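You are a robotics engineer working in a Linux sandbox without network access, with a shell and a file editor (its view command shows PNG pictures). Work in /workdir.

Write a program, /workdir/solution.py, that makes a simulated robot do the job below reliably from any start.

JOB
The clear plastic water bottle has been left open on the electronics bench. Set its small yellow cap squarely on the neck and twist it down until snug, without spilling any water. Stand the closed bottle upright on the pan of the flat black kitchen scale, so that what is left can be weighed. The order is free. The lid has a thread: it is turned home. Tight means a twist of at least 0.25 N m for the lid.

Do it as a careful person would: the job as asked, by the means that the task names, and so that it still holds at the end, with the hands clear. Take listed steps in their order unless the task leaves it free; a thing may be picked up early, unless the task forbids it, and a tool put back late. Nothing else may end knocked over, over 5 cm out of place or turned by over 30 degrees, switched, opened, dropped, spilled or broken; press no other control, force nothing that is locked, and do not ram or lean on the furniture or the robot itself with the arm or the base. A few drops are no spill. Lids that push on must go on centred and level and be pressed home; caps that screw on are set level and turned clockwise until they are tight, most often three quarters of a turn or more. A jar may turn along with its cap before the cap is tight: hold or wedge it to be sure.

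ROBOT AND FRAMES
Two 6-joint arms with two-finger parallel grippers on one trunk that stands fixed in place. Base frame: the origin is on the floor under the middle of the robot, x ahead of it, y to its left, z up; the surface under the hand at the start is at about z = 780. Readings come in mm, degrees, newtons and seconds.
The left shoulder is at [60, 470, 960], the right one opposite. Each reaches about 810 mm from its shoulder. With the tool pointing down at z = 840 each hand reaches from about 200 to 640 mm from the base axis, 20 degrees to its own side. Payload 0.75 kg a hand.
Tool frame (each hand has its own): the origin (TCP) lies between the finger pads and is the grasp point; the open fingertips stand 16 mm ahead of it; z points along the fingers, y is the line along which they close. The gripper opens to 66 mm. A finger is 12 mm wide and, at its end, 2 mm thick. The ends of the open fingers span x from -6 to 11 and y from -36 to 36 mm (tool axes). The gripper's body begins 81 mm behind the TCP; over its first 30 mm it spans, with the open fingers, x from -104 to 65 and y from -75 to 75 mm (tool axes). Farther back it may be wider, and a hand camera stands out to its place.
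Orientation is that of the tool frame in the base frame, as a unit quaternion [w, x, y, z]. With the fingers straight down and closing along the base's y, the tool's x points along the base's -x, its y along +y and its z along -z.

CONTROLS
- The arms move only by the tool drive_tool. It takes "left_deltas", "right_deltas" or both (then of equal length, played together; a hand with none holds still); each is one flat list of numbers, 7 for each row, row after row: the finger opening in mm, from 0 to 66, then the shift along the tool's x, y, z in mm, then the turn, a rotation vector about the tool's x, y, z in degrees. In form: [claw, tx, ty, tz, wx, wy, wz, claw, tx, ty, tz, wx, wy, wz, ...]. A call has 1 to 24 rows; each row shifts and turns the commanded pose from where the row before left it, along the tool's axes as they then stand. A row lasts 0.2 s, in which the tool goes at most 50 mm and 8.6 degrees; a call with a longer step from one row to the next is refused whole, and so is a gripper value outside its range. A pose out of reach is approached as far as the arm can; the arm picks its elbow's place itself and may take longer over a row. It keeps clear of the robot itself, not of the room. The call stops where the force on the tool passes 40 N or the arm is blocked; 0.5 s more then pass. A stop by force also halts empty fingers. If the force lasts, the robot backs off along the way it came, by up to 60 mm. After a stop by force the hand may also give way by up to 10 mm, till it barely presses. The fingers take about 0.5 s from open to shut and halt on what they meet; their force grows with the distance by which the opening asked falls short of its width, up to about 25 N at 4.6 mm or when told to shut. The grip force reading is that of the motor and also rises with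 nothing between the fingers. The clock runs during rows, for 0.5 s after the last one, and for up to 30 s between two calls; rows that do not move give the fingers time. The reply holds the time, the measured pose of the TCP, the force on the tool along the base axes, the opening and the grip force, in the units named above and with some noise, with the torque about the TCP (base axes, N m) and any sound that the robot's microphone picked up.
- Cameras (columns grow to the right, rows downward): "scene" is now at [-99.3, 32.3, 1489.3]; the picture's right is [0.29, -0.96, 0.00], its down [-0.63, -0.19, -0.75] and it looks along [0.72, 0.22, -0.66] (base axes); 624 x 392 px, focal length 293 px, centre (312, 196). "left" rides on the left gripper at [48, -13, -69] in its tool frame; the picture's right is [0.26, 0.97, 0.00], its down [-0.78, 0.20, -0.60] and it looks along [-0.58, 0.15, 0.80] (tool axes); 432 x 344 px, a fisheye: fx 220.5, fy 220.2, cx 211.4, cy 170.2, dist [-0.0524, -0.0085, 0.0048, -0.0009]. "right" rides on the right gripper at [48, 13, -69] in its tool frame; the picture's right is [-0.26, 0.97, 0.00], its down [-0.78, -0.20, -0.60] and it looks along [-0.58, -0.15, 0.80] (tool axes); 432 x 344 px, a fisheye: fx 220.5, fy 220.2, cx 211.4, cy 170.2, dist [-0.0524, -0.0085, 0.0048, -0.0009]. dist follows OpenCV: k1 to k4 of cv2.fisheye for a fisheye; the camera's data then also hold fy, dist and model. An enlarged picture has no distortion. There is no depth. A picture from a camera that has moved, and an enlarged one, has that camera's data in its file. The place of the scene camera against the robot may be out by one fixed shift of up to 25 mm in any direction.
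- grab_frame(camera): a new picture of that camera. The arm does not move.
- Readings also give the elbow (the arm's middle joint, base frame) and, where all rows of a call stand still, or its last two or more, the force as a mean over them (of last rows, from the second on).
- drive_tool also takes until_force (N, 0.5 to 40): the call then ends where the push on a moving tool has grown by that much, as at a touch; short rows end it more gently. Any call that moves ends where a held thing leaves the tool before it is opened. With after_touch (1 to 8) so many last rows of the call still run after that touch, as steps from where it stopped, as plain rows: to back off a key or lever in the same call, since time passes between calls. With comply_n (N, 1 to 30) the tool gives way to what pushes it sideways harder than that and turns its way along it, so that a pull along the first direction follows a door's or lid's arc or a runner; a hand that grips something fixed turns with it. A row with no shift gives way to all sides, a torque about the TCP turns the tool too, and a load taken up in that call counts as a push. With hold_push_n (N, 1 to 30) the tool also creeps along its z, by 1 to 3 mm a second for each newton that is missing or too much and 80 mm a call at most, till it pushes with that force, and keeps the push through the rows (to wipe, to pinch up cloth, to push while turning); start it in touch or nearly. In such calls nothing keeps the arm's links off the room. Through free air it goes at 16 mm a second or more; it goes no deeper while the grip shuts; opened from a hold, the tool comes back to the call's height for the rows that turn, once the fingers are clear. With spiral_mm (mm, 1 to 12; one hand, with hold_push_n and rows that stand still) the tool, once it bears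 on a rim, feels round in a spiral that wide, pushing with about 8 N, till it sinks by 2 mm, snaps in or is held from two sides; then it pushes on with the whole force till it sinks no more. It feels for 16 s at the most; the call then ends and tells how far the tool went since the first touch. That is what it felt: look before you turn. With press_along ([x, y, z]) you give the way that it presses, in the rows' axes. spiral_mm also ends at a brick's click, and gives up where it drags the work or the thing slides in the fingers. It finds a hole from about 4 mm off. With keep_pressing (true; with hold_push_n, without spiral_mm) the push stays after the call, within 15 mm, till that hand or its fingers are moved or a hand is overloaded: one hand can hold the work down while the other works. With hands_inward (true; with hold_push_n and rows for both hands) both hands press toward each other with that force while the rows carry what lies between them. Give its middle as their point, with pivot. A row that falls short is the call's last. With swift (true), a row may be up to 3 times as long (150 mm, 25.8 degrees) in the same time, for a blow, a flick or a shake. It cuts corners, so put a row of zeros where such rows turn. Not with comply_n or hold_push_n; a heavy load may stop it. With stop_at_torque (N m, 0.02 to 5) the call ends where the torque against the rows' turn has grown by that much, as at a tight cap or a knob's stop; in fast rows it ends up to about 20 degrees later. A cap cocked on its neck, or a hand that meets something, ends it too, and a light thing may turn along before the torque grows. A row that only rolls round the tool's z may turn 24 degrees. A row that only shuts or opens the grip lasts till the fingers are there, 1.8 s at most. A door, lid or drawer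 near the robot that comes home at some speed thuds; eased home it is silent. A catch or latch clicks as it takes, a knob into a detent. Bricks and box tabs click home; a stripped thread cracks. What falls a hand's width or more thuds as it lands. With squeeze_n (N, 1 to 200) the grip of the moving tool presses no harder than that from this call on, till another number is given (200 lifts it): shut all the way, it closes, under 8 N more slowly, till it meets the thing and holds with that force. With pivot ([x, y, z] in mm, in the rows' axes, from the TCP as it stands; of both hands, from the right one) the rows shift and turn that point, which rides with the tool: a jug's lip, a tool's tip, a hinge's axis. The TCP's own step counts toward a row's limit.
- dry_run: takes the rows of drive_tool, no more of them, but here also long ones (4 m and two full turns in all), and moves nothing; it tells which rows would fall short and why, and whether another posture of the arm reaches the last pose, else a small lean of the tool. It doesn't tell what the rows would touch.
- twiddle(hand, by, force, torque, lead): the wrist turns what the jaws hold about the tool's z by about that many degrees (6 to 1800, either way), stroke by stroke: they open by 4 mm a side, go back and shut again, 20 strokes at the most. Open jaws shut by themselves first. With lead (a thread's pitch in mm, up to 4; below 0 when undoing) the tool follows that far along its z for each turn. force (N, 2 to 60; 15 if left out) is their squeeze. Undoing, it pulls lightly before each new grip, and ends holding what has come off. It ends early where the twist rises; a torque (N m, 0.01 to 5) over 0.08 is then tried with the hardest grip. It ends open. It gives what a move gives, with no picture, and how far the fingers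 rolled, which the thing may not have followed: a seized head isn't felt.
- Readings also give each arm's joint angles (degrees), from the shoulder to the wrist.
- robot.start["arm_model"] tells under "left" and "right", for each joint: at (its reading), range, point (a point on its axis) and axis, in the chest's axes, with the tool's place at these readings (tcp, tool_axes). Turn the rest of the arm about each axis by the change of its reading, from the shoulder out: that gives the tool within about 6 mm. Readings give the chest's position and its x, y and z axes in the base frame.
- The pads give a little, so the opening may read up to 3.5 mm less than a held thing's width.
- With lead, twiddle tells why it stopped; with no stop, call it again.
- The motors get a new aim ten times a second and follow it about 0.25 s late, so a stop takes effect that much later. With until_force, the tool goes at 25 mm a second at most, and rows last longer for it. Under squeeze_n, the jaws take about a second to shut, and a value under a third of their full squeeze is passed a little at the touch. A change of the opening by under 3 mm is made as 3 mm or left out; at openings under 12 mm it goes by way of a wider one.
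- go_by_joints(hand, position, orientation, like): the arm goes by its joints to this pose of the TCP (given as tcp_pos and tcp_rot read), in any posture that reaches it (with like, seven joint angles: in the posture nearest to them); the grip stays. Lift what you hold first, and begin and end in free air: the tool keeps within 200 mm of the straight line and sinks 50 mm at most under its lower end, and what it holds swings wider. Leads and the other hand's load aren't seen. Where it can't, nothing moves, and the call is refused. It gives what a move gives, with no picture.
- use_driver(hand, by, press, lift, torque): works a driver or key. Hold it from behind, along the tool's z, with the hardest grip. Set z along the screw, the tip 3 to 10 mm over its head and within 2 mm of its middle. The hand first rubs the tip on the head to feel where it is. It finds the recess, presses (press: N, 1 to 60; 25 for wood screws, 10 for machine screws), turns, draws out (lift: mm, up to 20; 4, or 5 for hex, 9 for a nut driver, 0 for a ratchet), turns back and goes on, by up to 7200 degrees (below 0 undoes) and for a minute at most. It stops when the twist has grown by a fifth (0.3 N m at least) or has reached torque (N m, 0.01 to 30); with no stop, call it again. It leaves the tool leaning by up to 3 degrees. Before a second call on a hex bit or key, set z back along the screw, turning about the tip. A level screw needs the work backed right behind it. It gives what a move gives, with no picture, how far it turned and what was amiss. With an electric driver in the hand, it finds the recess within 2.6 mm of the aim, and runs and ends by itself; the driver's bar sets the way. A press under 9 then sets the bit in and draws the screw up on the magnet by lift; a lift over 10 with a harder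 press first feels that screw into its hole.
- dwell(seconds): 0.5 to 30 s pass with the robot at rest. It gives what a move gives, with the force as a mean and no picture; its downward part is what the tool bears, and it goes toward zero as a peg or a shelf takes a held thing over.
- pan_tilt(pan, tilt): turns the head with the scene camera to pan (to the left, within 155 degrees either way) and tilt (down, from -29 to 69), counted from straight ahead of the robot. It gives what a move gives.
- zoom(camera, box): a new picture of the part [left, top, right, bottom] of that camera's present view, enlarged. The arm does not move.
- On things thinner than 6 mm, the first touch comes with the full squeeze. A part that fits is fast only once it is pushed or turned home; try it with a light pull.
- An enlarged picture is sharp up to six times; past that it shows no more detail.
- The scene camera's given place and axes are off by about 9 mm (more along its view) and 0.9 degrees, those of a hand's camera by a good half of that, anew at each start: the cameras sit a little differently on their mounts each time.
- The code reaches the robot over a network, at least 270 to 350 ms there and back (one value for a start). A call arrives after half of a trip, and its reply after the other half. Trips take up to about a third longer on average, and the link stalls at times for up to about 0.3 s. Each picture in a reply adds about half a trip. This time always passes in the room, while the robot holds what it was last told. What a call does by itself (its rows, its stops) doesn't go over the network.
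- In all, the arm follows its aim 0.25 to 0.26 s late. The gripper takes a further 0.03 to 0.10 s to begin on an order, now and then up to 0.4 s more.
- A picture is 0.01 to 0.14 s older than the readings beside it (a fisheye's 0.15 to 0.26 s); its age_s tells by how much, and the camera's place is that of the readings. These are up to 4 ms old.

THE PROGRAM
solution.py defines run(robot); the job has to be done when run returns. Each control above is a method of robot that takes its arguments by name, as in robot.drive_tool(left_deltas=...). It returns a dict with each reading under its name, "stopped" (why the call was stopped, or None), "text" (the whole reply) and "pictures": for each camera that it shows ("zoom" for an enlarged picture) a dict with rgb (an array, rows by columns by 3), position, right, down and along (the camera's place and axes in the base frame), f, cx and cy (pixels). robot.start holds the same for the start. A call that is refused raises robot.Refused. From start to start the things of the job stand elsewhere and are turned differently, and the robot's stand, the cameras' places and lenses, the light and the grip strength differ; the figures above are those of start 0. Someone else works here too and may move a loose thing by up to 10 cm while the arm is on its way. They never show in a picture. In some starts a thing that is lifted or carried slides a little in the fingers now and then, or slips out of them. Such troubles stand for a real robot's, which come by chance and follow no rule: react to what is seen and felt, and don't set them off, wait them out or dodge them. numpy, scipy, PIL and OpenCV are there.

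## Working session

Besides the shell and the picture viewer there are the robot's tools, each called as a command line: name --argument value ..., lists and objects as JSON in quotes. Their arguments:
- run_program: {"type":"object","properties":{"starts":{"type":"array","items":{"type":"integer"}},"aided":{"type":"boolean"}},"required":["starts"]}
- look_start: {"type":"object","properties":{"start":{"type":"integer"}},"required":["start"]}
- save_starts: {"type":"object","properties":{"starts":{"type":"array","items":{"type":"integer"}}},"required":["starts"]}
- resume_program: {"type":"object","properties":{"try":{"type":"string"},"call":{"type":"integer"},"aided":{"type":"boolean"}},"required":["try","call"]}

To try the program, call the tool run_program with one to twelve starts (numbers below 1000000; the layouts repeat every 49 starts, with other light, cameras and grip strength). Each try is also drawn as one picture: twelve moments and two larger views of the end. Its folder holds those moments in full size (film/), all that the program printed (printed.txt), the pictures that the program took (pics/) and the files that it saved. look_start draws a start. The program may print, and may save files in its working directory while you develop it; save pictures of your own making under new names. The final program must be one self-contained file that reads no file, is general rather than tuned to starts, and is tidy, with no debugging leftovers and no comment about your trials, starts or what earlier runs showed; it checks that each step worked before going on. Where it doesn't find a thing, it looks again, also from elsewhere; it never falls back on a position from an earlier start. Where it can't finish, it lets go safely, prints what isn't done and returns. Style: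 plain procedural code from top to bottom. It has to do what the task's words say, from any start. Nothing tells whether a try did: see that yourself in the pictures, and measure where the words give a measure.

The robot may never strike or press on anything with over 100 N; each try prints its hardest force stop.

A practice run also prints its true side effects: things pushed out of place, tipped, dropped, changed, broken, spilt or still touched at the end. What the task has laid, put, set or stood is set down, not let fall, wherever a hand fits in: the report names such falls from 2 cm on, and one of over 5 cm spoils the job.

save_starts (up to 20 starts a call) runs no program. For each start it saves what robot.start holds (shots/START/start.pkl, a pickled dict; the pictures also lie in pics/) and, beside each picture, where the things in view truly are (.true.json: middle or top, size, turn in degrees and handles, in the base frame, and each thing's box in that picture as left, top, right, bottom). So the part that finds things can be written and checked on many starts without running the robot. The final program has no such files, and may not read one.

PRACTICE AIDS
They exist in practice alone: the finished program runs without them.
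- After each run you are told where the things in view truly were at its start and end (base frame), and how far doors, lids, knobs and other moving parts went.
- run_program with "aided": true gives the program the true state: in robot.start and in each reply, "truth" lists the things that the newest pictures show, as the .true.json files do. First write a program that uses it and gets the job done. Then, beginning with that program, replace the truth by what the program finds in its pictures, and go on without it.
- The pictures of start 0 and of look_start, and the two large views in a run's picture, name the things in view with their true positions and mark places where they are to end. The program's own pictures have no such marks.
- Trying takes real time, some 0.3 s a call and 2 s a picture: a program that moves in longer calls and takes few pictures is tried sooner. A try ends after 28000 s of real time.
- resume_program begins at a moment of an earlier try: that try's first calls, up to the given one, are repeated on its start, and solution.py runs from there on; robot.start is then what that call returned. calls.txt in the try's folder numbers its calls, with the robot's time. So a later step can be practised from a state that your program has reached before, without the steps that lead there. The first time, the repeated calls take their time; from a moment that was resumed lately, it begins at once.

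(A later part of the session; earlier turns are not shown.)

run_program --starts '[2009,2010,2011,2012,2013,2014,2015,2016,2017,2018,2019,2020]' --aided false

```text
start 2009: the program ran to its end; ended at 534 s after 375 calls; force stops 0; side effects: none; picture: runs/054_start2009/film.png
truly, at the start (base frame, mm): water bottle middle [462.0, 43.0, 886.0], turned 107.0 degrees; kitchen scale pan top [675.0, -140.0, 798.0], turned -90.0 degrees; lid middle [450.0, -100.0, 786.0], turned -90.0 degrees
truly, at the end (base frame, mm): water bottle middle [687.0, -145.0, 904.0], turned 70.0 degrees; kitchen scale pan top [675.0, -140.0, 798.0], turned -90.0 degrees; kitchen scale tare button middle [571.0, -195.0, 799.0], slid to -0.0 (shut 0.0, open 2.0); propeller tray middle [577.0, 500.0, 789.0], turned -90.0 degrees; lid middle [687.0, -145.0, 1008.0], turned -2.0 degrees; throttle stick middle [641.0, 182.0, 840.0], turned to -0.0 degrees (shut 0.0, open 48.0)
truly, parts that move: kitchen scale tare button slides from 0 (shut) to 2 (open) mm: -0 at the start, -0 to -0 on the way, -0 at the end; throttle stick turns from 0 (shut) to 48 (open) degrees: -0 at the start, -0 to -0 on the way, -0 at the end; arming switch turns from 0 (shut) to 40 (open) degrees: -0 at the start, -0 to -0 on the way, -0 at the end; pitch stick turns from 0 (shut) to 24 (open) degrees: -0 at the start, -0 to -0 on the way, -0 at the end; radio power key slides from 0 (shut) to 2 (open) mm: -0 at the start, -0 to -0 on the way, -0 at the end; flux remover spray trigger turns from 0 (shut) to 20 (open) degrees: -0 at the start, -0 to -0 on the way, -0 at the end
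Done: the cap is tight and the bottle stands on the pan.

start 2010: the program ran to its end; ended at 701 s after 554 calls; force stops 0; side effects: none; picture: runs/054_start2010/film.png
truly, at the start (base frame, mm): water bottle middle [373.0, -65.0, 886.0], turned 104.0 degrees; kitchen scale pan top [675.0, -140.0, 798.0], turned -90.0 degrees; lid middle [450.0, -100.0, 786.0], turned -90.0 degrees; kitchen scale tare button middle [571.0, -195.0, 799.0], slid to -0.0 (shut 0.0, open 2.0)
truly, at the end (base frame, mm): water bottle middle [685.0, -137.0, 904.0], turned 77.0 degrees; kitchen scale pan top [675.0, -140.0, 798.0], turned -90.0 degrees; propeller tray middle [577.0, 500.0, 789.0], turned -90.0 degrees; kitchen scale tare button middle [571.0, -195.0, 799.0], slid to -0.0 (shut 0.0, open 2.0); lid middle [685.0, -137.0, 1008.0], turned -7.0 degrees; throttle stick middle [641.0, 182.0, 840.0], turned to -0.0 degrees (shut 0.0, open 48.0)
truly, parts that move: kitchen scale tare button slides from 0 (shut) to 2 (open) mm: -0 at the start, -0 to -0 on the way, -0 at the end; throttle stick turns from 0 (shut) to 48 (open) degrees: -0 at the start, -0 to -0 on the way, -0 at the end; pitch stick turns from 0 (shut) to 24 (open) degrees: -0 at the start, -0 to -0 on the way, -0 at the end; radio power key slides from 0 (shut) to 2 (open) mm: -0 at the start, -0 to -0 on the way, -0 at the end; arming switch turns from 0 (shut) to 40 (open) degrees: -0 at the start, -0 to -0 on the way, -0 at the end; flux remover spray trigger turns from 0 (shut) to 20 (open) degrees: -0 at the start, -0 to -0 on the way, -0 at the end
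Done: the cap is tight and the bottle stands on the pan.

start 2011: the program ran to its end; ended at 515 s after 363 calls; force stops 0; side effects: none; picture: runs/054_start2011/film.png
truly, at the start (base frame, mm): water bottle middle [451.0, -53.0, 886.0], turned 20.0 degrees; kitchen scale pan top [675.0, -190.0, 798.0], turned -90.0 degrees; lid middle [450.0, -150.0, 786.0], turned -90.0 degrees
truly, at the end (base frame, mm): water bottle middle [673.0, -185.0, 904.0], turned -17.0 degrees; kitchen scale pan top [675.0, -190.0, 798.0], turned -90.0 degrees; lid middle [673.0, -185.0, 1008.0], turned -5.0 degrees; kitchen scale tare button middle [571.0, -245.0, 799.0], slid to -0.0 (shut 0.0, open 2.0); propeller tray middle [577.0, 450.0, 789.0], turned -90.0 degrees; throttle stick middle [641.0, 132.0, 840.0], turned to -0.0 degrees (shut 0.0, open 48.0)
truly, parts that move: kitchen scale tare button slides from 0 (shut) to 2 (open) mm: -0 at the start, -0 to -0 on the way, -0 at the end; throttle stick turns from 0 (shut) to 48 (open) degrees: -0 at the start, -0 to -0 on the way, -0 at the end; pitch stick turns from 0 (shut) to 24 (open) degrees: -0 at the start, -0 to -0 on the way, -0 at the end; radio power key slides from 0 (shut) to 2 (open) mm: -0 at the start, -0 to -0 on the way, -0 at the end; arming switch turns from 0 (shut) to 40 (open) degrees: -0 at the start, -0 to -0 on the way, -0 at the end; flux remover spray trigger turns from 0 (shut) to 20 (open) degrees: -0 at the start, -0 to -0 on the way, -0 at the end
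Done: the cap is tight and the bottle stands on the pan.

start 2012: the program ran to its end; ended at 518 s after 375 calls; force stops 0; side effects: none; picture: runs/054_start2012/film.png
truly, at the start (base frame, mm): water bottle middle [414.0, 30.0, 886.0], turned 16.0 degrees; kitchen scale pan top [675.0, -190.0, 798.0], turned -90.0 degrees; lid middle [450.0, -150.0, 786.0], turned -90.0 degrees
truly, at the end (base frame, mm): water bottle middle [664.0, -182.0, 904.0], turned -22.0 degrees; kitchen scale pan top [675.0, -190.0, 798.0], turned -90.0 degrees; lid middle [664.0, -182.0, 1008.0], turned -12.0 degrees; kitchen scale tare button middle [571.0, -245.0, 799.0], slid to -0.0 (shut 0.0, open 2.0); propeller tray middle [577.0, 450.0, 789.0], turned -90.0 degrees; throttle stick middle [641.0, 132.0, 840.0], turned to -0.0 degrees (shut 0.0, open 48.0)
truly, parts that move: kitchen scale tare button slides from 0 (shut) to 2 (open) mm: -0 at the start, -0 to -0 on the way, -0 at the end; throttle stick turns from 0 (shut) to 48 (open) degrees: -0 at the start, -0 to -0 on the way, -0 at the end; radio power key slides from 0 (shut) to 2 (open) mm: -0 at the start, -0 to -0 on the way, -0 at the end; pitch stick turns from 0 (shut) to 24 (open) degrees: -0 at the start, -0 to -0 on the way, -0 at the end; arming switch turns from 0 (shut) to 40 (open) degrees: -0 at the start, -0 to -0 on the way, -0 at the end; flux remover spray trigger turns from 0 (shut) to 20 (open) degrees: -0 at the start, -0 to -0 on the way, -0 at the end
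Done: the cap is tight and the bottle stands on the pan.

start 2013: the program ran to its end; ended at 512 s after 365 calls; force stops 0; side effects: none; picture: runs/054_start2013/film.png
truly, at the start (base frame, mm): water bottle middle [429.0, -42.0, 886.0], turned 28.0 degrees; kitchen scale pan top [675.0, -190.0, 798.0], turned -90.0 degrees; lid middle [450.0, -150.0, 786.0], turned -90.0 degrees
truly, at the end (base frame, mm): water bottle middle [668.0, -179.0, 904.0], turned -20.0 degrees; kitchen scale pan top [675.0, -190.0, 798.0], turned -90.0 degrees; propeller tray middle [577.0, 450.0, 789.0], turned -90.0 degrees; lid middle [668.0, -179.0, 1008.0], turned -18.0 degrees; kitchen scale tare button middle [571.0, -245.0, 799.0], slid to -0.0 (shut 0.0, open 2.0); throttle stick middle [641.0, 132.0, 840.0], turned to -0.0 degrees (shut 0.0, open 48.0)
truly, parts that move: kitchen scale tare button slides from 0 (shut) to 2 (open) mm: -0 at the start, -0 to -0 on the way, -0 at the end; throttle stick turns from 0 (shut) to 48 (open) degrees: -0 at the start, -0 to -0 on the way, -0 at the end; pitch stick turns from 0 (shut) to 24 (open) degrees: -0 at the start, -0 to -0 on the way, -0 at the end; radio power key slides from 0 (shut) to 2 (open) mm: -0 at the start, -0 to -0 on the way, -0 at the end; flux remover spray trigger turns from 0 (shut) to 20 (open) degrees: -0 at the start, -0 to -0 on the way, -0 at the end
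Done: the cap is tight and the bottle stands on the pan.

start 2014: the program ran to its end; ended at 600 s after 418 calls; force stops 0; side effects: none; picture: runs/054_start2014/film.png
truly, at the start (base frame, mm): water bottle middle [362.0, -21.0, 886.0], turned 92.0 degrees; kitchen scale pan top [675.0, -140.0, 798.0], turned -90.0 degrees; lid middle [450.0, -100.0, 786.0], turned -90.0 degrees
truly, at the end (base frame, mm): water bottle middle [684.0, -138.0, 904.0], turned 44.0 degrees; kitchen scale pan top [675.0, -140.0, 798.0], turned -90.0 degrees; kitchen scale tare button middle [571.0, -195.0, 799.0], slid to -0.0 (shut 0.0, open 2.0); propeller tray middle [577.0, 500.0, 789.0], turned -90.0 degrees; lid middle [684.0, -138.0, 1008.0], turned -34.0 degrees; throttle stick middle [641.0, 182.0, 840.0], turned to -0.0 degrees (shut 0.0, open 48.0)
truly, parts that move: kitchen scale tare button slides from 0 (shut) to 2 (open) mm: -0 at the start, -0 to -0 on the way, -0 at the end; throttle stick turns from 0 (shut) to 48 (open) degrees: -0 at the start, -0 to -0 on the way, -0 at the end; arming switch turns from 0 (shut) to 40 (open) degrees: -0 at the start, -0 to -0 on the way, -0 at the end; pitch stick turns from 0 (shut) to 24 (open) degrees: -0 at the start, -0 to -0 on the way, -0 at the end; radio power key slides from 0 (shut) to 2 (open) mm: -0 at the start, -0 to -0 on the way, -0 at the end; flux remover spray trigger turns from 0 (shut) to 20 (open) degrees: -0 at the start, -0 to -0 on the way, -0 at the end
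Done: the cap is tight and the bottle stands on the pan.

start 2015: the program ran to its end; ended at 486 s after 341 calls; force stops 0; side effects: none; picture: runs/054_start2015/film.png
truly, at the start (base frame, mm): water bottle middle [403.0, -13.0, 886.0], turned -150.0 degrees; kitchen scale pan top [675.0, -190.0, 798.0], turned -90.0 degrees; lid middle [450.0, -150.0, 786.0], turned -90.0 degrees; kitchen scale middle [657.0, -190.0, 789.0], turned -90.0 degrees
truly, at the end (base frame, mm): water bottle middle [684.0, -194.0, 904.0], turned 164.0 degrees; kitchen scale pan top [675.0, -190.0, 798.0], turned -90.0 degrees; kitchen scale tare button middle [571.0, -245.0, 799.0], slid to -0.0 (shut 0.0, open 2.0); propeller tray middle [577.0, 450.0, 789.0], turned -90.0 degrees; lid middle [684.0, -194.0, 1008.0], turned -30.0 degrees; throttle stick middle [641.0, 132.0, 840.0], turned to -0.0 degrees (shut 0.0, open 48.0)
truly, parts that move: kitchen scale tare button slides from 0 (shut) to 2 (open) mm: -0 at the start, -0 to -0 on the way, -0 at the end; throttle stick turns from 0 (shut) to 48 (open) degrees: -0 at the start, -0 to -0 on the way, -0 at the end; pitch stick turns from 0 (shut) to 24 (open) degrees: -0 at the start, -0 to -0 on the way, -0 at the end; flux remover spray trigger turns from 0 (shut) to 20 (open) degrees: -0 at the start, -0 to -0 on the way, -0 at the end; radio power key slides from 0 (shut) to 2 (open) mm: -0 at the start, -0 to -0 on the way, -0 at the end
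Done: the cap is tight and the bottle stands on the pan.

start 2016: the program ran to its end; ended at 576 s after 407 calls; force stops 0; side effects: none; picture: runs/054_start2016/film.png
truly, at the start (base frame, mm): water bottle middle [458.0, 141.0, 886.0], turned -48.0 degrees; kitchen scale pan top [675.0, -90.0, 798.0], turned -90.0 degrees; lid middle [450.0, -50.0, 786.0], turned -90.0 degrees
truly, at the end (base frame, mm): water bottle middle [668.0, -89.0, 904.0], turned -98.0 degrees; kitchen scale pan top [675.0, -90.0, 798.0], turned -90.0 degrees; throttle stick middle [641.0, 232.0, 840.0], turned to -0.0 degrees (shut 0.0, open 48.0); propeller tray middle [577.0, 550.0, 789.0], turned -90.0 degrees; kitchen scale tare button middle [571.0, -145.0, 799.0], slid to -0.0 (shut 0.0, open 2.0); arming switch middle [676.0, 251.0, 832.0], turned to -0.0 degrees (shut 0.0, open 40.0); lid middle [668.0, -89.0, 1008.0], turned -34.0 degrees; radio power key middle [649.0, 190.0, 820.0], slid to -0.0 (shut 0.0, open 2.0); radio transmitter middle [649.0, 190.0, 800.0], turned -90.0 degrees; pitch stick middle [649.0, 148.0, 842.0], turned to -0.0 degrees (shut 0.0, open 24.0)
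truly, parts that move: throttle stick turns from 0 (shut) to 48 (open) degrees: -0 at the start, -0 to -0 on the way, -0 at the end; kitchen scale tare button slides from 0 (shut) to 2 (open) mm: -0 at the start, -0 to -0 on the way, -0 at the end; pitch stick turns from 0 (shut) to 24 (open) degrees: -0 at the start, -0 to -0 on the way, -0 at the end; arming switch turns from 0 (shut) to 40 (open) degrees: -0 at the start, -0 to -0 on the way, -0 at the end; radio power key slides from 0 (shut) to 2 (open) mm: -0 at the start, -0 to -0 on the way, -0 at the end; flux remover spray trigger turns from 0 (shut) to 20 (open) degrees: -0 at the start, -0 to -0 on the way, -0 at the end
Done: the cap is tight and the bottle stands on the pan.

start 2017: the program ran to its end; ended at 553 s after 453 calls; force stops 0; side effects: none; picture: runs/054_start2017/film.png
truly, at the start (base frame, mm): water bottle middle [379.0, -68.0, 886.0], turned -22.0 degrees; kitchen scale pan top [675.0, -140.0, 798.0], turned -90.0 degrees; lid middle [450.0, -100.0, 786.0], turned -90.0 degrees
truly, at the end (base frame, mm): water bottle middle [671.0, -129.0, 904.0], turned -46.0 degrees; kitchen scale pan top [675.0, -140.0, 798.0], turned -90.0 degrees; propeller tray middle [577.0, 500.0, 789.0], turned -90.0 degrees; kitchen scale tare button middle [571.0, -195.0, 799.0], slid to -0.0 (shut 0.0, open 2.0); throttle stick middle [641.0, 182.0, 840.0], turned to -0.0 degrees (shut 0.0, open 48.0); lid middle [671.0, -129.0, 1008.0], turned -8.0 degrees; arming switch middle [676.0, 201.0, 832.0], turned to -0.0 degrees (shut 0.0, open 40.0)
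truly, parts that move: kitchen scale tare button slides from 0 (shut) to 2 (open) mm: -0 at the start, -0 to -0 on the way, -0 at the end; throttle stick turns from 0 (shut) to 48 (open) degrees: -0 at the start, -0 to -0 on the way, -0 at the end; pitch stick turns from 0 (shut) to 24 (open) degrees: -0 at the start, -0 to -0 on the way, -0 at the end; radio power key slides from 0 (shut) to 2 (open) mm: -0 at the start, -0 to -0 on the way, -0 at the end; arming switch turns from 0 (shut) to 40 (open) degrees: -0 at the start, -0 to -0 on the way, -0 at the end; flux remover spray trigger turns from 0 (shut) to 20 (open) degrees: -0 at the start, -0 to -0 on the way, -0 at the end
Done: the cap is tight and the bottle stands on the pan.

start 2018: the program ran to its end; ended at 582 s after 402 calls; force stops 0; side effects: none; picture: runs/054_start2018/film.png
truly, at the start (base frame, mm): water bottle middle [386.0, 25.0, 886.0], turned 132.0 degrees; kitchen scale pan top [675.0, -140.0, 798.0], turned -90.0 degrees; lid middle [450.0, -100.0, 786.0], turned -90.0 degrees
truly, at the end (base frame, mm): water bottle middle [679.0, -137.0, 904.0], turned 103.0 degrees; kitchen scale pan top [675.0, -140.0, 798.0], turned -90.0 degrees; propeller tray middle [577.0, 500.0, 789.0], turned -90.0 degrees; kitchen scale tare button middle [571.0, -195.0, 799.0], slid to -0.0 (shut 0.0, open 2.0); throttle stick middle [641.0, 182.0, 840.0], turned to -0.0 degrees (shut 0.0, open 48.0); lid middle [679.0, -137.0, 1008.0], turned -8.0 degrees; arming switch middle [676.0, 201.0, 832.0], turned to -0.0 degrees (shut 0.0, open 40.0)
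truly, parts that move: kitchen scale tare button slides from 0 (shut) to 2 (open) mm: -0 at the start, -0 to -0 on the way, -0 at the end; throttle stick turns from 0 (shut) to 48 (open) degrees: -0 at the start, -0 to -0 on the way, -0 at the end; pitch stick turns from 0 (shut) to 24 (open) degrees: -0 at the start, -0 to -0 on the way, -0 at the end; radio power key slides from 0 (shut) to 2 (open) mm: -0 at the start, -0 to -0 on the way, -0 at the end; arming switch turns from 0 (shut) to 40 (open) degrees: -0 at the start, -0 to -0 on the way, -0 at the end; flux remover spray trigger turns from 0 (shut) to 20 (open) degrees: -0 at the start, -0 to -0 on the way, -0 at the end
Done: the cap is tight and the bottle stands on the pan.

start 2019: the program ran to its end; ended at 559 s after 395 calls; force stops 0; side effects: none; picture: runs/054_start2019/film.png
truly, at the start (base frame, mm): water bottle middle [487.0, 17.0, 886.0], turned 136.0 degrees; kitchen scale pan top [675.0, -140.0, 798.0], turned -90.0 degrees; lid middle [450.0, -100.0, 786.0], turned -90.0 degrees
truly, at the end (base frame, mm): water bottle middle [676.0, -134.0, 904.0], turned 102.0 degrees; kitchen scale pan top [675.0, -140.0, 798.0], turned -90.0 degrees; propeller tray middle [577.0, 500.0, 789.0], turned -90.0 degrees; kitchen scale tare button middle [571.0, -195.0, 799.0], slid to -0.0 (shut 0.0, open 2.0); lid middle [676.0, -134.0, 1008.0], turned -4.0 degrees; throttle stick middle [641.0, 182.0, 840.0], turned to -0.0 degrees (shut 0.0, open 48.0); arming switch middle [676.0, 201.0, 832.0], turned to -0.0 degrees (shut 0.0, open 40.0)
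truly, parts that move: kitchen scale tare button slides from 0 (shut) to 2 (open) mm: -0 at the start, -0 to -0 on the way, -0 at the end; throttle stick turns from 0 (shut) to 48 (open) degrees: -0 at the start, -0 to -0 on the way, -0 at the end; pitch stick turns from 0 (shut) to 24 (open) degrees: -0 at the start, -0 to -0 on the way, -0 at the end; arming switch turns from 0 (shut) to 40 (open) degrees: -0 at the start, -0 to -0 on the way, -0 at the end; flux remover spray trigger turns from 0 (shut) to 20 (open) degrees: -0 at the start, -0 to -0 on the way, -0 at the end; radio power key slides from 0 (shut) to 2 (open) mm: -0 at the start, -0 to -0 on the way, -0 at the end
Done: the cap is tight and the bottle stands on the pan.

start 2020: the program ran to its end; ended at 553 s after 389 calls; force stops 0; side effects: none; picture: runs/054_start2020/film.png
truly, at the start (base frame, mm): water bottle middle [497.0, 96.0, 886.0], turned 67.0 degrees; kitchen scale pan top [675.0, -140.0, 798.0], turned -90.0 degrees; lid middle [450.0, -100.0, 786.0], turned -90.0 degrees
truly, at the end (base frame, mm): water bottle middle [684.0, -129.0, 904.0], turned 19.0 degrees; kitchen scale pan top [675.0, -140.0, 798.0], turned -90.0 degrees; propeller tray middle [577.0, 500.0, 789.0], turned -90.0 degrees; throttle stick middle [641.0, 182.0, 840.0], turned to -0.0 degrees (shut 0.0, open 48.0); kitchen scale tare button middle [571.0, -195.0, 799.0], slid to -0.0 (shut 0.0, open 2.0); lid middle [684.0, -129.0, 1008.0], turned -28.0 degrees; arming switch middle [676.0, 201.0, 832.0], turned to -0.0 degrees (shut 0.0, open 40.0)
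truly, parts that move: kitchen scale tare button slides from 0 (shut) to 2 (open) mm: -0 at the start, -0 to -0 on the way, -0 at the end; throttle stick turns from 0 (shut) to 48 (open) degrees: -0 at the start, -0 to -0 on the way, -0 at the end; arming switch turns from 0 (shut) to 40 (open) degrees: -0 at the start, -0 to -0 on the way, -0 at the end; radio power key slides from 0 (shut) to 2 (open) mm: -0 at the start, -0 to -0 on the way, -0 at the end; pitch stick turns from 0 (shut) to 24 (open) degrees: -0 at the start, -0 to -0 on the way, -0 at the end; flux remover spray trigger turns from 0 (shut) to 20 (open) degrees: -0 at the start, -0 to -0 on the way, -0 at the end
Done: the cap is tight and the bottle stands on the pan.
```

```bash
cd /workdir && cmp solution.py final_v3.py && echo same && wc -l solution.py && ls | head -80 && ls -d runs/* tries/* 2>/dev/null | tail -5
```

```text
same
1245 solution.py
__pycache__
an1.py
an10.py
an2.py
an3.py
an4.py
an5.py
an6.py
an7.py
an8.py
an9.py
bands.pkl
cv.py
dv.py
e1.py
e10.py
e11.py
e12.py
e13.py
e14.py
e15.py
e16.py
e17.py
e18.py
e19.py
e2.py
e20.py
e21.py
e22.py
e23.py
e24.py
e25.py
e26.py
e27.py
e28.py
e29.py
e3.py
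e30.py
e31.py
e32.py
e4.py
e5.py
e6.py
e7.py
e8.py
e9.py
ed.py
ev.py
final.py
final_v1.py
final_v2.py
final_v3.py
kin.py
ld.py
lib0.py
lk.py
lk2.py
mk.sh
mont.py
pics
plot.py
runs
sc1.py
shots
solution.py
src
src_v1
src_v2
src_v3
src_v4
src_v5
start0
t1.py
t10.py
t11.py
t12.py
t13.py
t14.py
t15.py
t16.py
runs/054_start2016
runs/054_start2017
runs/054_start2018
runs/054_start2019
runs/054_start2020
```

run_program --starts '[2021,2022,2023,2024,2025,2026,2027,2028,2029,2030,2031,2032]' --aided false

```text
start 2021: the program ran to its end; ended at 483 s after 352 calls; force stops 0; side effects: none; picture: runs/055_start2021/film.png
truly, at the start (base frame, mm): water bottle middle [436.0, 28.0, 886.0], turned -11.0 degrees; kitchen scale pan top [675.0, -190.0, 798.0], turned -90.0 degrees; lid middle [450.0, -150.0, 786.0], turned -90.0 degrees
truly, at the end (base frame, mm): water bottle middle [673.0, -199.0, 904.0], turned -50.0 degrees; kitchen scale pan top [675.0, -190.0, 798.0], turned -90.0 degrees; lid middle [673.0, -199.0, 1008.0], turned -12.0 degrees; propeller tray middle [577.0, 450.0, 789.0], turned -90.0 degrees; kitchen scale tare button middle [571.0, -245.0, 799.0], slid to -0.0 (shut 0.0, open 2.0); throttle stick middle [641.0, 132.0, 840.0], turned to -0.0 degrees (shut 0.0, open 48.0)
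truly, parts that move: kitchen scale tare button slides from 0 (shut) to 2 (open) mm: -0 at the start, -0 to -0 on the way, -0 at the end; throttle stick turns from 0 (shut) to 48 (open) degrees: -0 at the start, -0 to -0 on the way, -0 at the end; pitch stick turns from 0 (shut) to 24 (open) degrees: -0 at the start, -0 to -0 on the way, -0 at the end; radio power key slides from 0 (shut) to 2 (open) mm: -0 at the start, -0 to -0 on the way, -0 at the end; arming switch turns from 0 (shut) to 40 (open) degrees: -0 at the start, -0 to -0 on the way, -0 at the end; flux remover spray trigger turns from 0 (shut) to 20 (open) degrees: -0 at the start, -0 to -0 on the way, -0 at the end
Done: the cap is tight and the bottle stands on the pan.

start 2022: the program ran to its end; ended at 487 s after 356 calls; force stops 0; side effects: none; picture: runs/055_start2022/film.png
truly, at the start (base frame, mm): water bottle middle [430.0, 20.0, 886.0], turned 10.0 degrees; kitchen scale pan top [675.0, -140.0, 798.0], turned -90.0 degrees; lid middle [450.0, -100.0, 786.0], turned -90.0 degrees
truly, at the end (base frame, mm): water bottle middle [687.0, -135.0, 904.0], turned -21.0 degrees; kitchen scale pan top [675.0, -140.0, 798.0], turned -90.0 degrees; propeller tray middle [577.0, 500.0, 789.0], turned -90.0 degrees; kitchen scale tare button middle [571.0, -195.0, 799.0], slid to -0.0 (shut 0.0, open 2.0); throttle stick middle [641.0, 182.0, 840.0], turned to -0.0 degrees (shut 0.0, open 48.0); lid middle [687.0, -135.0, 1008.0], turned -15.0 degrees; arming switch middle [676.0, 201.0, 832.0], turned to -0.0 degrees (shut 0.0, open 40.0); radio power key middle [649.0, 140.0, 820.0], slid to -0.0 (shut 0.0, open 2.0); radio transmitter middle [649.0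, 140.0, 800.0], turned -90.0 degrees
truly, parts that move: throttle stick turns from 0 (shut) to 48 (open) degrees: -0 at the start, -0 to -0 on the way, -0 at the end; kitchen scale tare button slides from 0 (shut) to 2 (open) mm: -0 at the start, -0 to -0 on the way, -0 at the end; arming switch turns from 0 (shut) to 40 (open) degrees: -0 at the start, -0 to -0 on the way, -0 at the end; radio power key slides from 0 (shut) to 2 (open) mm: -0 at the start, -0 to -0 on the way, -0 at the end; pitch stick turns from 0 (shut) to 24 (open) degrees: -0 at the start, -0 to -0 on the way, -0 at the end; flux remover spray trigger turns from 0 (shut) to 20 (open) degrees: -0 at the start, -0 to -0 on the way, -0 at the end
Done: the cap is tight and the bottle stands on the pan.

start 2023: the program ran to its end; ended at 512 s after 362 calls; force stops 0; side effects: none; picture: runs/055_start2023/film.png
truly, at the start (base frame, mm): water bottle middle [387.0, 77.0, 886.0], turned -104.0 degrees; kitchen scale pan top [675.0, -90.0, 798.0], turned -90.0 degrees; lid middle [450.0, -50.0, 786.0], turned -90.0 degrees
truly, at the end (base frame, mm): water bottle middle [685.0, -93.0, 904.0], turned -135.0 degrees; kitchen scale pan top [675.0, -90.0, 798.0], turned -90.0 degrees; throttle stick middle [641.0, 232.0, 840.0], turned to -0.0 degrees (shut 0.0, open 48.0); propeller tray middle [577.0, 550.0, 789.0], turned -90.0 degrees; arming switch middle [676.0, 251.0, 832.0], turned to -0.0 degrees (shut 0.0, open 40.0); kitchen scale tare button middle [571.0, -145.0, 799.0], slid to -0.0 (shut 0.0, open 2.0); radio power key middle [649.0, 190.0, 820.0], slid to -0.0 (shut 0.0, open 2.0); radio transmitter middle [649.0, 190.0, 800.0], turned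 -90.0 degrees; pitch stick middle [649.0, 148.0, 842.0], turned to -0.0 degrees (shut 0.0, open 24.0)
truly, parts that move: throttle stick turns from 0 (shut) to 48 (open) degrees: -0 at the start, -0 to -0 on the way, -0 at the end; arming switch turns from 0 (shut) to 40 (open) degrees: -0 at the start, -0 to -0 on the way, -0 at the end; kitchen scale tare button slides from 0 (shut) to 2 (open) mm: -0 at the start, -0 to -0 on the way, -0 at the end; radio power key slides from 0 (shut) to 2 (open) mm: -0 at the start, -0 to -0 on the way, -0 at the end; pitch stick turns from 0 (shut) to 24 (open) degrees: -0 at the start, -0 to -0 on the way, -0 at the end; flux remover spray trigger turns from 0 (shut) to 20 (open) degrees: -0 at the start, -0 to -0 on the way, -0 at the end
Done: the cap is tight and the bottle stands on the pan.

start 2024: the program ran to its end; ended at 480 s after 345 calls; force stops 0; side effects: none; picture: runs/055_start2024/film.png
truly, at the start (base frame, mm): water bottle middle [427.0, 46.0, 886.0], turned -124.0 degrees; kitchen scale pan top [675.0, -190.0, 798.0], turned -90.0 degrees; lid middle [450.0, -150.0, 786.0], turned -90.0 degrees
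truly, at the end (base frame, mm): water bottle middle [691.0, -201.0, 904.0], turned -167.0 degrees; kitchen scale pan top [675.0, -190.0, 798.0], turned -90.0 degrees; propeller tray middle [577.0, 450.0, 789.0], turned -90.0 degrees; kitchen scale tare button middle [571.0, -245.0, 799.0], slid to -0.0 (shut 0.0, open 2.0); lid middle [691.0, -201.0, 1008.0], turned -13.0 degrees
truly, parts that move: kitchen scale tare button slides from 0 (shut) to 2 (open) mm: -0 at the start, -0 to -0 on the way, -0 at the end; throttle stick turns from 0 (shut) to 48 (open) degrees: -0 at the start, -0 to -0 on the way, -0 at the end; radio power key slides from 0 (shut) to 2 (open) mm: -0 at the start, -0 to -0 on the way, -0 at the end; pitch stick turns from 0 (shut) to 24 (open) degrees: -0 at the start, -0 to -0 on the way, -0 at the end; arming switch turns from 0 (shut) to 40 (open) degrees: -0 at the start, -0 to -0 on the way, -0 at the end; flux remover spray trigger turns from 0 (shut) to 20 (open) degrees: -0 at the start, -0 to -0 on the way, -0 at the end
Done: the cap is tight and the bottle stands on the pan.

start 2025: the program ran to its end; ended at 730 s after 515 calls; force stops 0; side effects: none; picture: runs/055_start2025/film.png
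truly, at the start (base frame, mm): water bottle middle [453.0, -68.0, 886.0], turned 71.0 degrees; kitchen scale pan top [675.0, -190.0, 798.0], turned -90.0 degrees; lid middle [450.0, -150.0, 786.0], turned -90.0 degrees; kitchen scale tare button middle [571.0, -245.0, 799.0], slid to -0.0 (shut 0.0, open 2.0); kitchen scale middle [657.0, -190.0, 789.0], turned -90.0 degrees
truly, at the end (base frame, mm): water bottle middle [675.0, -186.0, 904.0], turned 38.0 degrees; kitchen scale pan top [675.0, -190.0, 798.0], turned -90.0 degrees; kitchen scale tare button middle [571.0, -245.0, 799.0], slid to -0.0 (shut 0.0, open 2.0); lid middle [675.0, -186.0, 1008.0], turned -5.0 degrees; propeller tray middle [577.0, 450.0, 789.0], turned -90.0 degrees
truly, parts that move: kitchen scale tare button slides from 0 (shut) to 2 (open) mm: -0 at the start, -0 to -0 on the way, -0 at the end; throttle stick turns from 0 (shut) to 48 (open) degrees: -0 at the start, -0 to -0 on the way, -0 at the end; flux remover spray trigger turns from 0 (shut) to 20 (open) degrees: -0 at the start, -0 to -0 on the way, -0 at the end; pitch stick turns from 0 (shut) to 24 (open) degrees: -0 at the start, -0 to -0 on the way, -0 at the end; radio power key slides from 0 (shut) to 2 (open) mm: -0 at the start, -0 to -0 on the way, -0 at the end
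Done: the cap is tight and the bottle stands on the pan.

start 2026: the program ran to its end; ended at 518 s after 378 calls; force stops 0; side effects: none; picture: runs/055_start2026/film.png
truly, at the start (base frame, mm): water bottle middle [488.0, 139.0, 886.0], turned -74.0 degrees; kitchen scale pan top [675.0, -140.0, 798.0], turned -90.0 degrees; lid middle [450.0, -100.0, 786.0], turned -90.0 degrees; radio transmitter middle [649.0, 140.0, 800.0], turned -90.0 degrees
truly, at the end (base frame, mm): water bottle middle [670.0, -135.0, 904.0], turned -129.0 degrees; kitchen scale pan top [675.0, -140.0, 798.0], turned -90.0 degrees; propeller tray middle [577.0, 500.0, 789.0], turned -90.0 degrees; lid middle [670.0, -135.0, 1008.0], turned -13.0 degrees; kitchen scale tare button middle [571.0, -195.0, 799.0], slid to -0.0 (shut 0.0, open 2.0); throttle stick middle [641.0, 182.0, 840.0], turned to -0.0 degrees (shut 0.0, open 48.0)
truly, parts that move: kitchen scale tare button slides from 0 (shut) to 2 (open) mm: -0 at the start, -0 to -0 on the way, -0 at the end; radio power key slides from 0 (shut) to 2 (open) mm: -0 at the start, -0 to -0 on the way, -0 at the end; arming switch turns from 0 (shut) to 40 (open) degrees: -0 at the start, -0 to -0 on the way, -0 at the end; pitch stick turns from 0 (shut) to 24 (open) degrees: -0 at the start, -0 to -0 on the way, -0 at the end; throttle stick turns from 0 (shut) to 48 (open) degrees: -0 at the start, -0 to -0 on the way, -0 at the end; flux remover spray trigger turns from 0 (shut) to 20 (open) degrees: -0 at the start, -0 to -0 on the way, -0 at the end
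Done: the cap is tight and the bottle stands on the pan.

start 2027: the program ran to its end; ended at 548 s after 400 calls; force stops 0; side effects: none; picture: runs/055_start2027/film.png
truly, at the start (base frame, mm): water bottle middle [361.0, -15.0, 886.0], turned 141.0 degrees; kitchen scale pan top [675.0, -140.0, 798.0], turned -90.0 degrees; lid middle [450.0, -100.0, 786.0], turned -90.0 degrees
truly, at the end (base frame, mm): water bottle middle [677.0, -133.0, 904.0], turned 105.0 degrees; kitchen scale pan top [675.0, -140.0, 798.0], turned -90.0 degrees; propeller tray middle [577.0, 500.0, 789.0], turned -90.0 degrees; kitchen scale tare button middle [571.0, -195.0, 799.0], slid to -0.0 (shut 0.0, open 2.0); throttle stick middle [641.0, 182.0, 840.0], turned to -0.0 degrees (shut 0.0, open 48.0); lid middle [677.0, -133.0, 1008.0], turned -14.0 degrees; arming switch middle [676.0, 201.0, 832.0], turned to -0.0 degrees (shut 0.0, open 40.0)
truly, parts that move: kitchen scale tare button slides from 0 (shut) to 2 (open) mm: -0 at the start, -0 to -0 on the way, -0 at the end; throttle stick turns from 0 (shut) to 48 (open) degrees: -0 at the start, -0 to -0 on the way, -0 at the end; pitch stick turns from 0 (shut) to 24 (open) degrees: -0 at the start, -0 to -0 on the way, -0 at the end; arming switch turns from 0 (shut) to 40 (open) degrees: -0 at the start, -0 to -0 on the way, -0 at the end; flux remover spray trigger turns from 0 (shut) to 20 (open) degrees: -0 at the start, -0 to -0 on the way, -0 at the end; radio power key slides from 0 (shut) to 2 (open) mm: -0 at the start, -0 to -0 on the way, -0 at the end
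Done: the cap is tight and the bottle stands on the pan.

start 2028: the program ran to its end; ended at 550 s after 375 calls; force stops 0; side effects: none; picture: runs/055_start2028/film.png
truly, at the start (base frame, mm): water bottle middle [405.0, 55.0, 886.0], turned 67.0 degrees; kitchen scale pan top [675.0, -90.0, 798.0], turned -90.0 degrees; lid middle [450.0, -50.0, 786.0], turned -90.0 degrees
truly, at the end (base frame, mm): water bottle middle [672.0, -85.0, 904.0], turned 20.0 degrees; kitchen scale pan top [675.0, -90.0, 798.0], turned -90.0 degrees; throttle stick middle [641.0, 232.0, 840.0], turned to -0.0 degrees (shut 0.0, open 48.0); propeller tray middle [577.0, 550.0, 789.0], turned -90.0 degrees; arming switch middle [676.0, 251.0, 832.0], turned to -0.0 degrees (shut 0.0, open 40.0); radio power key middle [649.0, 190.0, 820.0], slid to -0.0 (shut 0.0, open 2.0); radio transmitter middle [649.0, 190.0, 800.0], turned -90.0 degrees; pitch stick middle [649.0, 148.0, 842.0], turned to -0.0 degrees (shut 0.0, open 24.0); kitchen scale tare button middle [571.0, -145.0, 799.0], slid to -0.0 (shut 0.0, open 2.0)
truly, parts that move: throttle stick turns from 0 (shut) to 48 (open) degrees: -0 at the start, -0 to -0 on the way, -0 at the end; arming switch turns from 0 (shut) to 40 (open) degrees: -0 at the start, -0 to -0 on the way, -0 at the end; radio power key slides from 0 (shut) to 2 (open) mm: -0 at the start, -0 to -0 on the way, -0 at the end; kitchen scale tare button slides from 0 (shut) to 2 (open) mm: -0 at the start, -0 to -0 on the way, -0 at the end; pitch stick turns from 0 (shut) to 24 (open) degrees: -0 at the start, -0 to -0 on the way, -0 at the end; flux remover spray trigger turns from 0 (shut) to 20 (open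) degrees: -0 at the start, -0 to -0 on the way, -0 at the end
Done: the cap is tight and the bottle stands on the pan.

start 2029: the program ran to its end; ended at 933 s after 694 calls; force stops 0; side effects: none; picture: runs/055_start2029/film.png
truly, at the start (base frame, mm): water bottle middle [378.0, -62.0, 886.0], turned -61.0 degrees; kitchen scale pan top [675.0, -140.0, 798.0], turned -90.0 degrees
truly, at the end (base frame, mm): water bottle middle [677.0, -146.0, 904.0], turned -105.0 degrees; kitchen scale pan top [675.0, -140.0, 798.0], turned -90.0 degrees; kitchen scale tare button middle [571.0, -195.0, 799.0], slid to -0.0 (shut 0.0, open 2.0); lid middle [677.0, -146.0, 1008.0], turned -7.0 degrees; propeller tray middle [577.0, 500.0, 789.0], turned -90.0 degrees; throttle stick middle [641.0, 182.0, 840.0], turned to -0.0 degrees (shut 0.0, open 48.0); arming switch middle [676.0, 201.0, 832.0], turned to -0.0 degrees (shut 0.0, open 40.0)
truly, parts that move: kitchen scale tare button slides from 0 (shut) to 2 (open) mm: -0 at the start, -0 to -0 on the way, -0 at the end; throttle stick turns from 0 (shut) to 48 (open) degrees: -0 at the start, -0 to -0 on the way, -0 at the end; arming switch turns from 0 (shut) to 40 (open) degrees: -0 at the start, -0 to -0 on the way, -0 at the end; pitch stick turns from 0 (shut) to 24 (open) degrees: -0 at the start, -0 to -0 on the way, -0 at the end; radio power key slides from 0 (shut) to 2 (open) mm: -0 at the start, -0 to -0 on the way, -0 at the end; flux remover spray trigger turns from 0 (shut) to 20 (open) degrees: -0 at the start, -0 to -0 on the way, -0 at the end
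Done: the cap is tight and the bottle stands on the pan.

start 2030: the program ran to its end; ended at 538 s after 392 calls; force stops 0; side effects: none; picture: runs/055_start2030/film.png
truly, at the start (base frame, mm): water bottle middle [452.0, 47.0, 886.0], turned -153.0 degrees; kitchen scale pan top [675.0, -140.0, 798.0], turned -90.0 degrees; lid middle [450.0, -100.0, 786.0], turned -90.0 degrees
truly, at the end (base frame, mm): water bottle middle [673.0, -131.0, 904.0], turned 164.0 degrees; kitchen scale pan top [675.0, -140.0, 798.0], turned -90.0 degrees; propeller tray middle [577.0, 500.0, 789.0], turned -90.0 degrees; kitchen scale tare button middle [571.0, -195.0, 799.0], slid to -0.0 (shut 0.0, open 2.0); lid middle [673.0, -131.0, 1008.0], turned -17.0 degrees; throttle stick middle [641.0, 182.0, 840.0], turned to -0.0 degrees (shut 0.0, open 48.0)
truly, parts that move: kitchen scale tare button slides from 0 (shut) to 2 (open) mm: -0 at the start, -0 to -0 on the way, -0 at the end; throttle stick turns from 0 (shut) to 48 (open) degrees: -0 at the start, -0 to -0 on the way, -0 at the end; arming switch turns from 0 (shut) to 40 (open) degrees: -0 at the start, -0 to -0 on the way, -0 at the end; pitch stick turns from 0 (shut) to 24 (open) degrees: -0 at the start, -0 to -0 on the way, -0 at the end; radio power key slides from 0 (shut) to 2 (open) mm: -0 at the start, -0 to -0 on the way, -0 at the end; flux remover spray trigger turns from 0 (shut) to 20 (open) degrees: -0 at the start, -0 to -0 on the way, -0 at the end
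Done: the cap is tight and the bottle stands on the pan.

start 2031: the program ran to its end; ended at 521 s after 384 calls; force stops 0; side effects: none; picture: runs/055_start2031/film.png
truly, at the start (base frame, mm): water bottle middle [452.0, 22.0, 886.0], turned 113.0 degrees; kitchen scale pan top [675.0, -190.0, 798.0], turned -90.0 degrees; lid middle [450.0, -150.0, 786.0], turned -90.0 degrees
truly, at the end (base frame, mm): water bottle middle [665.0, -191.0, 904.0], turned 72.0 degrees; kitchen scale pan top [675.0, -190.0, 798.0], turned -90.0 degrees; propeller tray middle [577.0, 450.0, 789.0], turned -90.0 degrees; lid middle [665.0, -191.0, 1008.0], turned -10.0 degrees; kitchen scale tare button middle [571.0, -245.0, 799.0], slid to -0.0 (shut 0.0, open 2.0); throttle stick middle [641.0, 132.0, 840.0], turned to -0.0 degrees (shut 0.0, open 48.0)
truly, parts that move: kitchen scale tare button slides from 0 (shut) to 2 (open) mm: -0 at the start, -0 to -0 on the way, -0 at the end; throttle stick turns from 0 (shut) to 48 (open) degrees: -0 at the start, -0 to -0 on the way, -0 at the end; radio power key slides from 0 (shut) to 2 (open) mm: -0 at the start, -0 to -0 on the way, -0 at the end; pitch stick turns from 0 (shut) to 24 (open) degrees: -0 at the start, -0 to -0 on the way, -0 at the end; arming switch turns from 0 (shut) to 40 (open) degrees: -0 at the start, -0 to -0 on the way, -0 at the end; flux remover spray trigger turns from 0 (shut) to 20 (open) degrees: -0 at the start, -0 to -0 on the way, -0 at the end
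Done: the cap is tight and the bottle stands on the pan.

start 2032: the program ran to its end; ended at 584 s after 400 calls; force stops 0; side effects: none; picture: runs/055_start2032/film.png
truly, at the start (base frame, mm): water bottle middle [494.0, 186.0, 886.0], turned 138.0 degrees; kitchen scale pan top [675.0, -90.0, 798.0], turned -90.0 degrees; lid middle [450.0, -50.0, 786.0], turned -90.0 degrees
truly, at the end (base frame, mm): water bottle middle [688.0, -87.0, 904.0], turned 84.0 degrees; kitchen scale pan top [675.0, -90.0, 798.0], turned -90.0 degrees; throttle stick middle [641.0, 232.0, 840.0], turned to -0.0 degrees (shut 0.0, open 48.0); propeller tray middle [577.0, 550.0, 789.0], turned -90.0 degrees; kitchen scale tare button middle [571.0, -145.0, 799.0], slid to -0.0 (shut 0.0, open 2.0); arming switch middle [676.0, 251.0, 832.0], turned to -0.0 degrees (shut 0.0, open 40.0); radio power key middle [649.0, 190.0, 820.0], slid to -0.0 (shut 0.0, open 2.0)
truly, parts that move: kitchen scale tare button slides from 0 (shut) to 2 (open) mm: -0 at the start, -0 to -0 on the way, -0 at the end; radio power key slides from 0 (shut) to 2 (open) mm: -0 at the start, -0 to -0 on the way, -0 at the end; throttle stick turns from 0 (shut) to 48 (open) degrees: -0 at the start, -0 to -0 on the way, -0 at the end; pitch stick turns from 0 (shut) to 24 (open) degrees: -0 at the start, -0 to -0 on the way, -0 at the end; arming switch turns from 0 (shut) to 40 (open) degrees: -0 at the start, -0 to -0 on the way, -0 at the end; flux remover spray trigger turns from 0 (shut) to 20 (open) degrees: -0 at the start, -0 to -0 on the way, -0 at the end
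Done: the cap is tight and the bottle stands on the pan.
```

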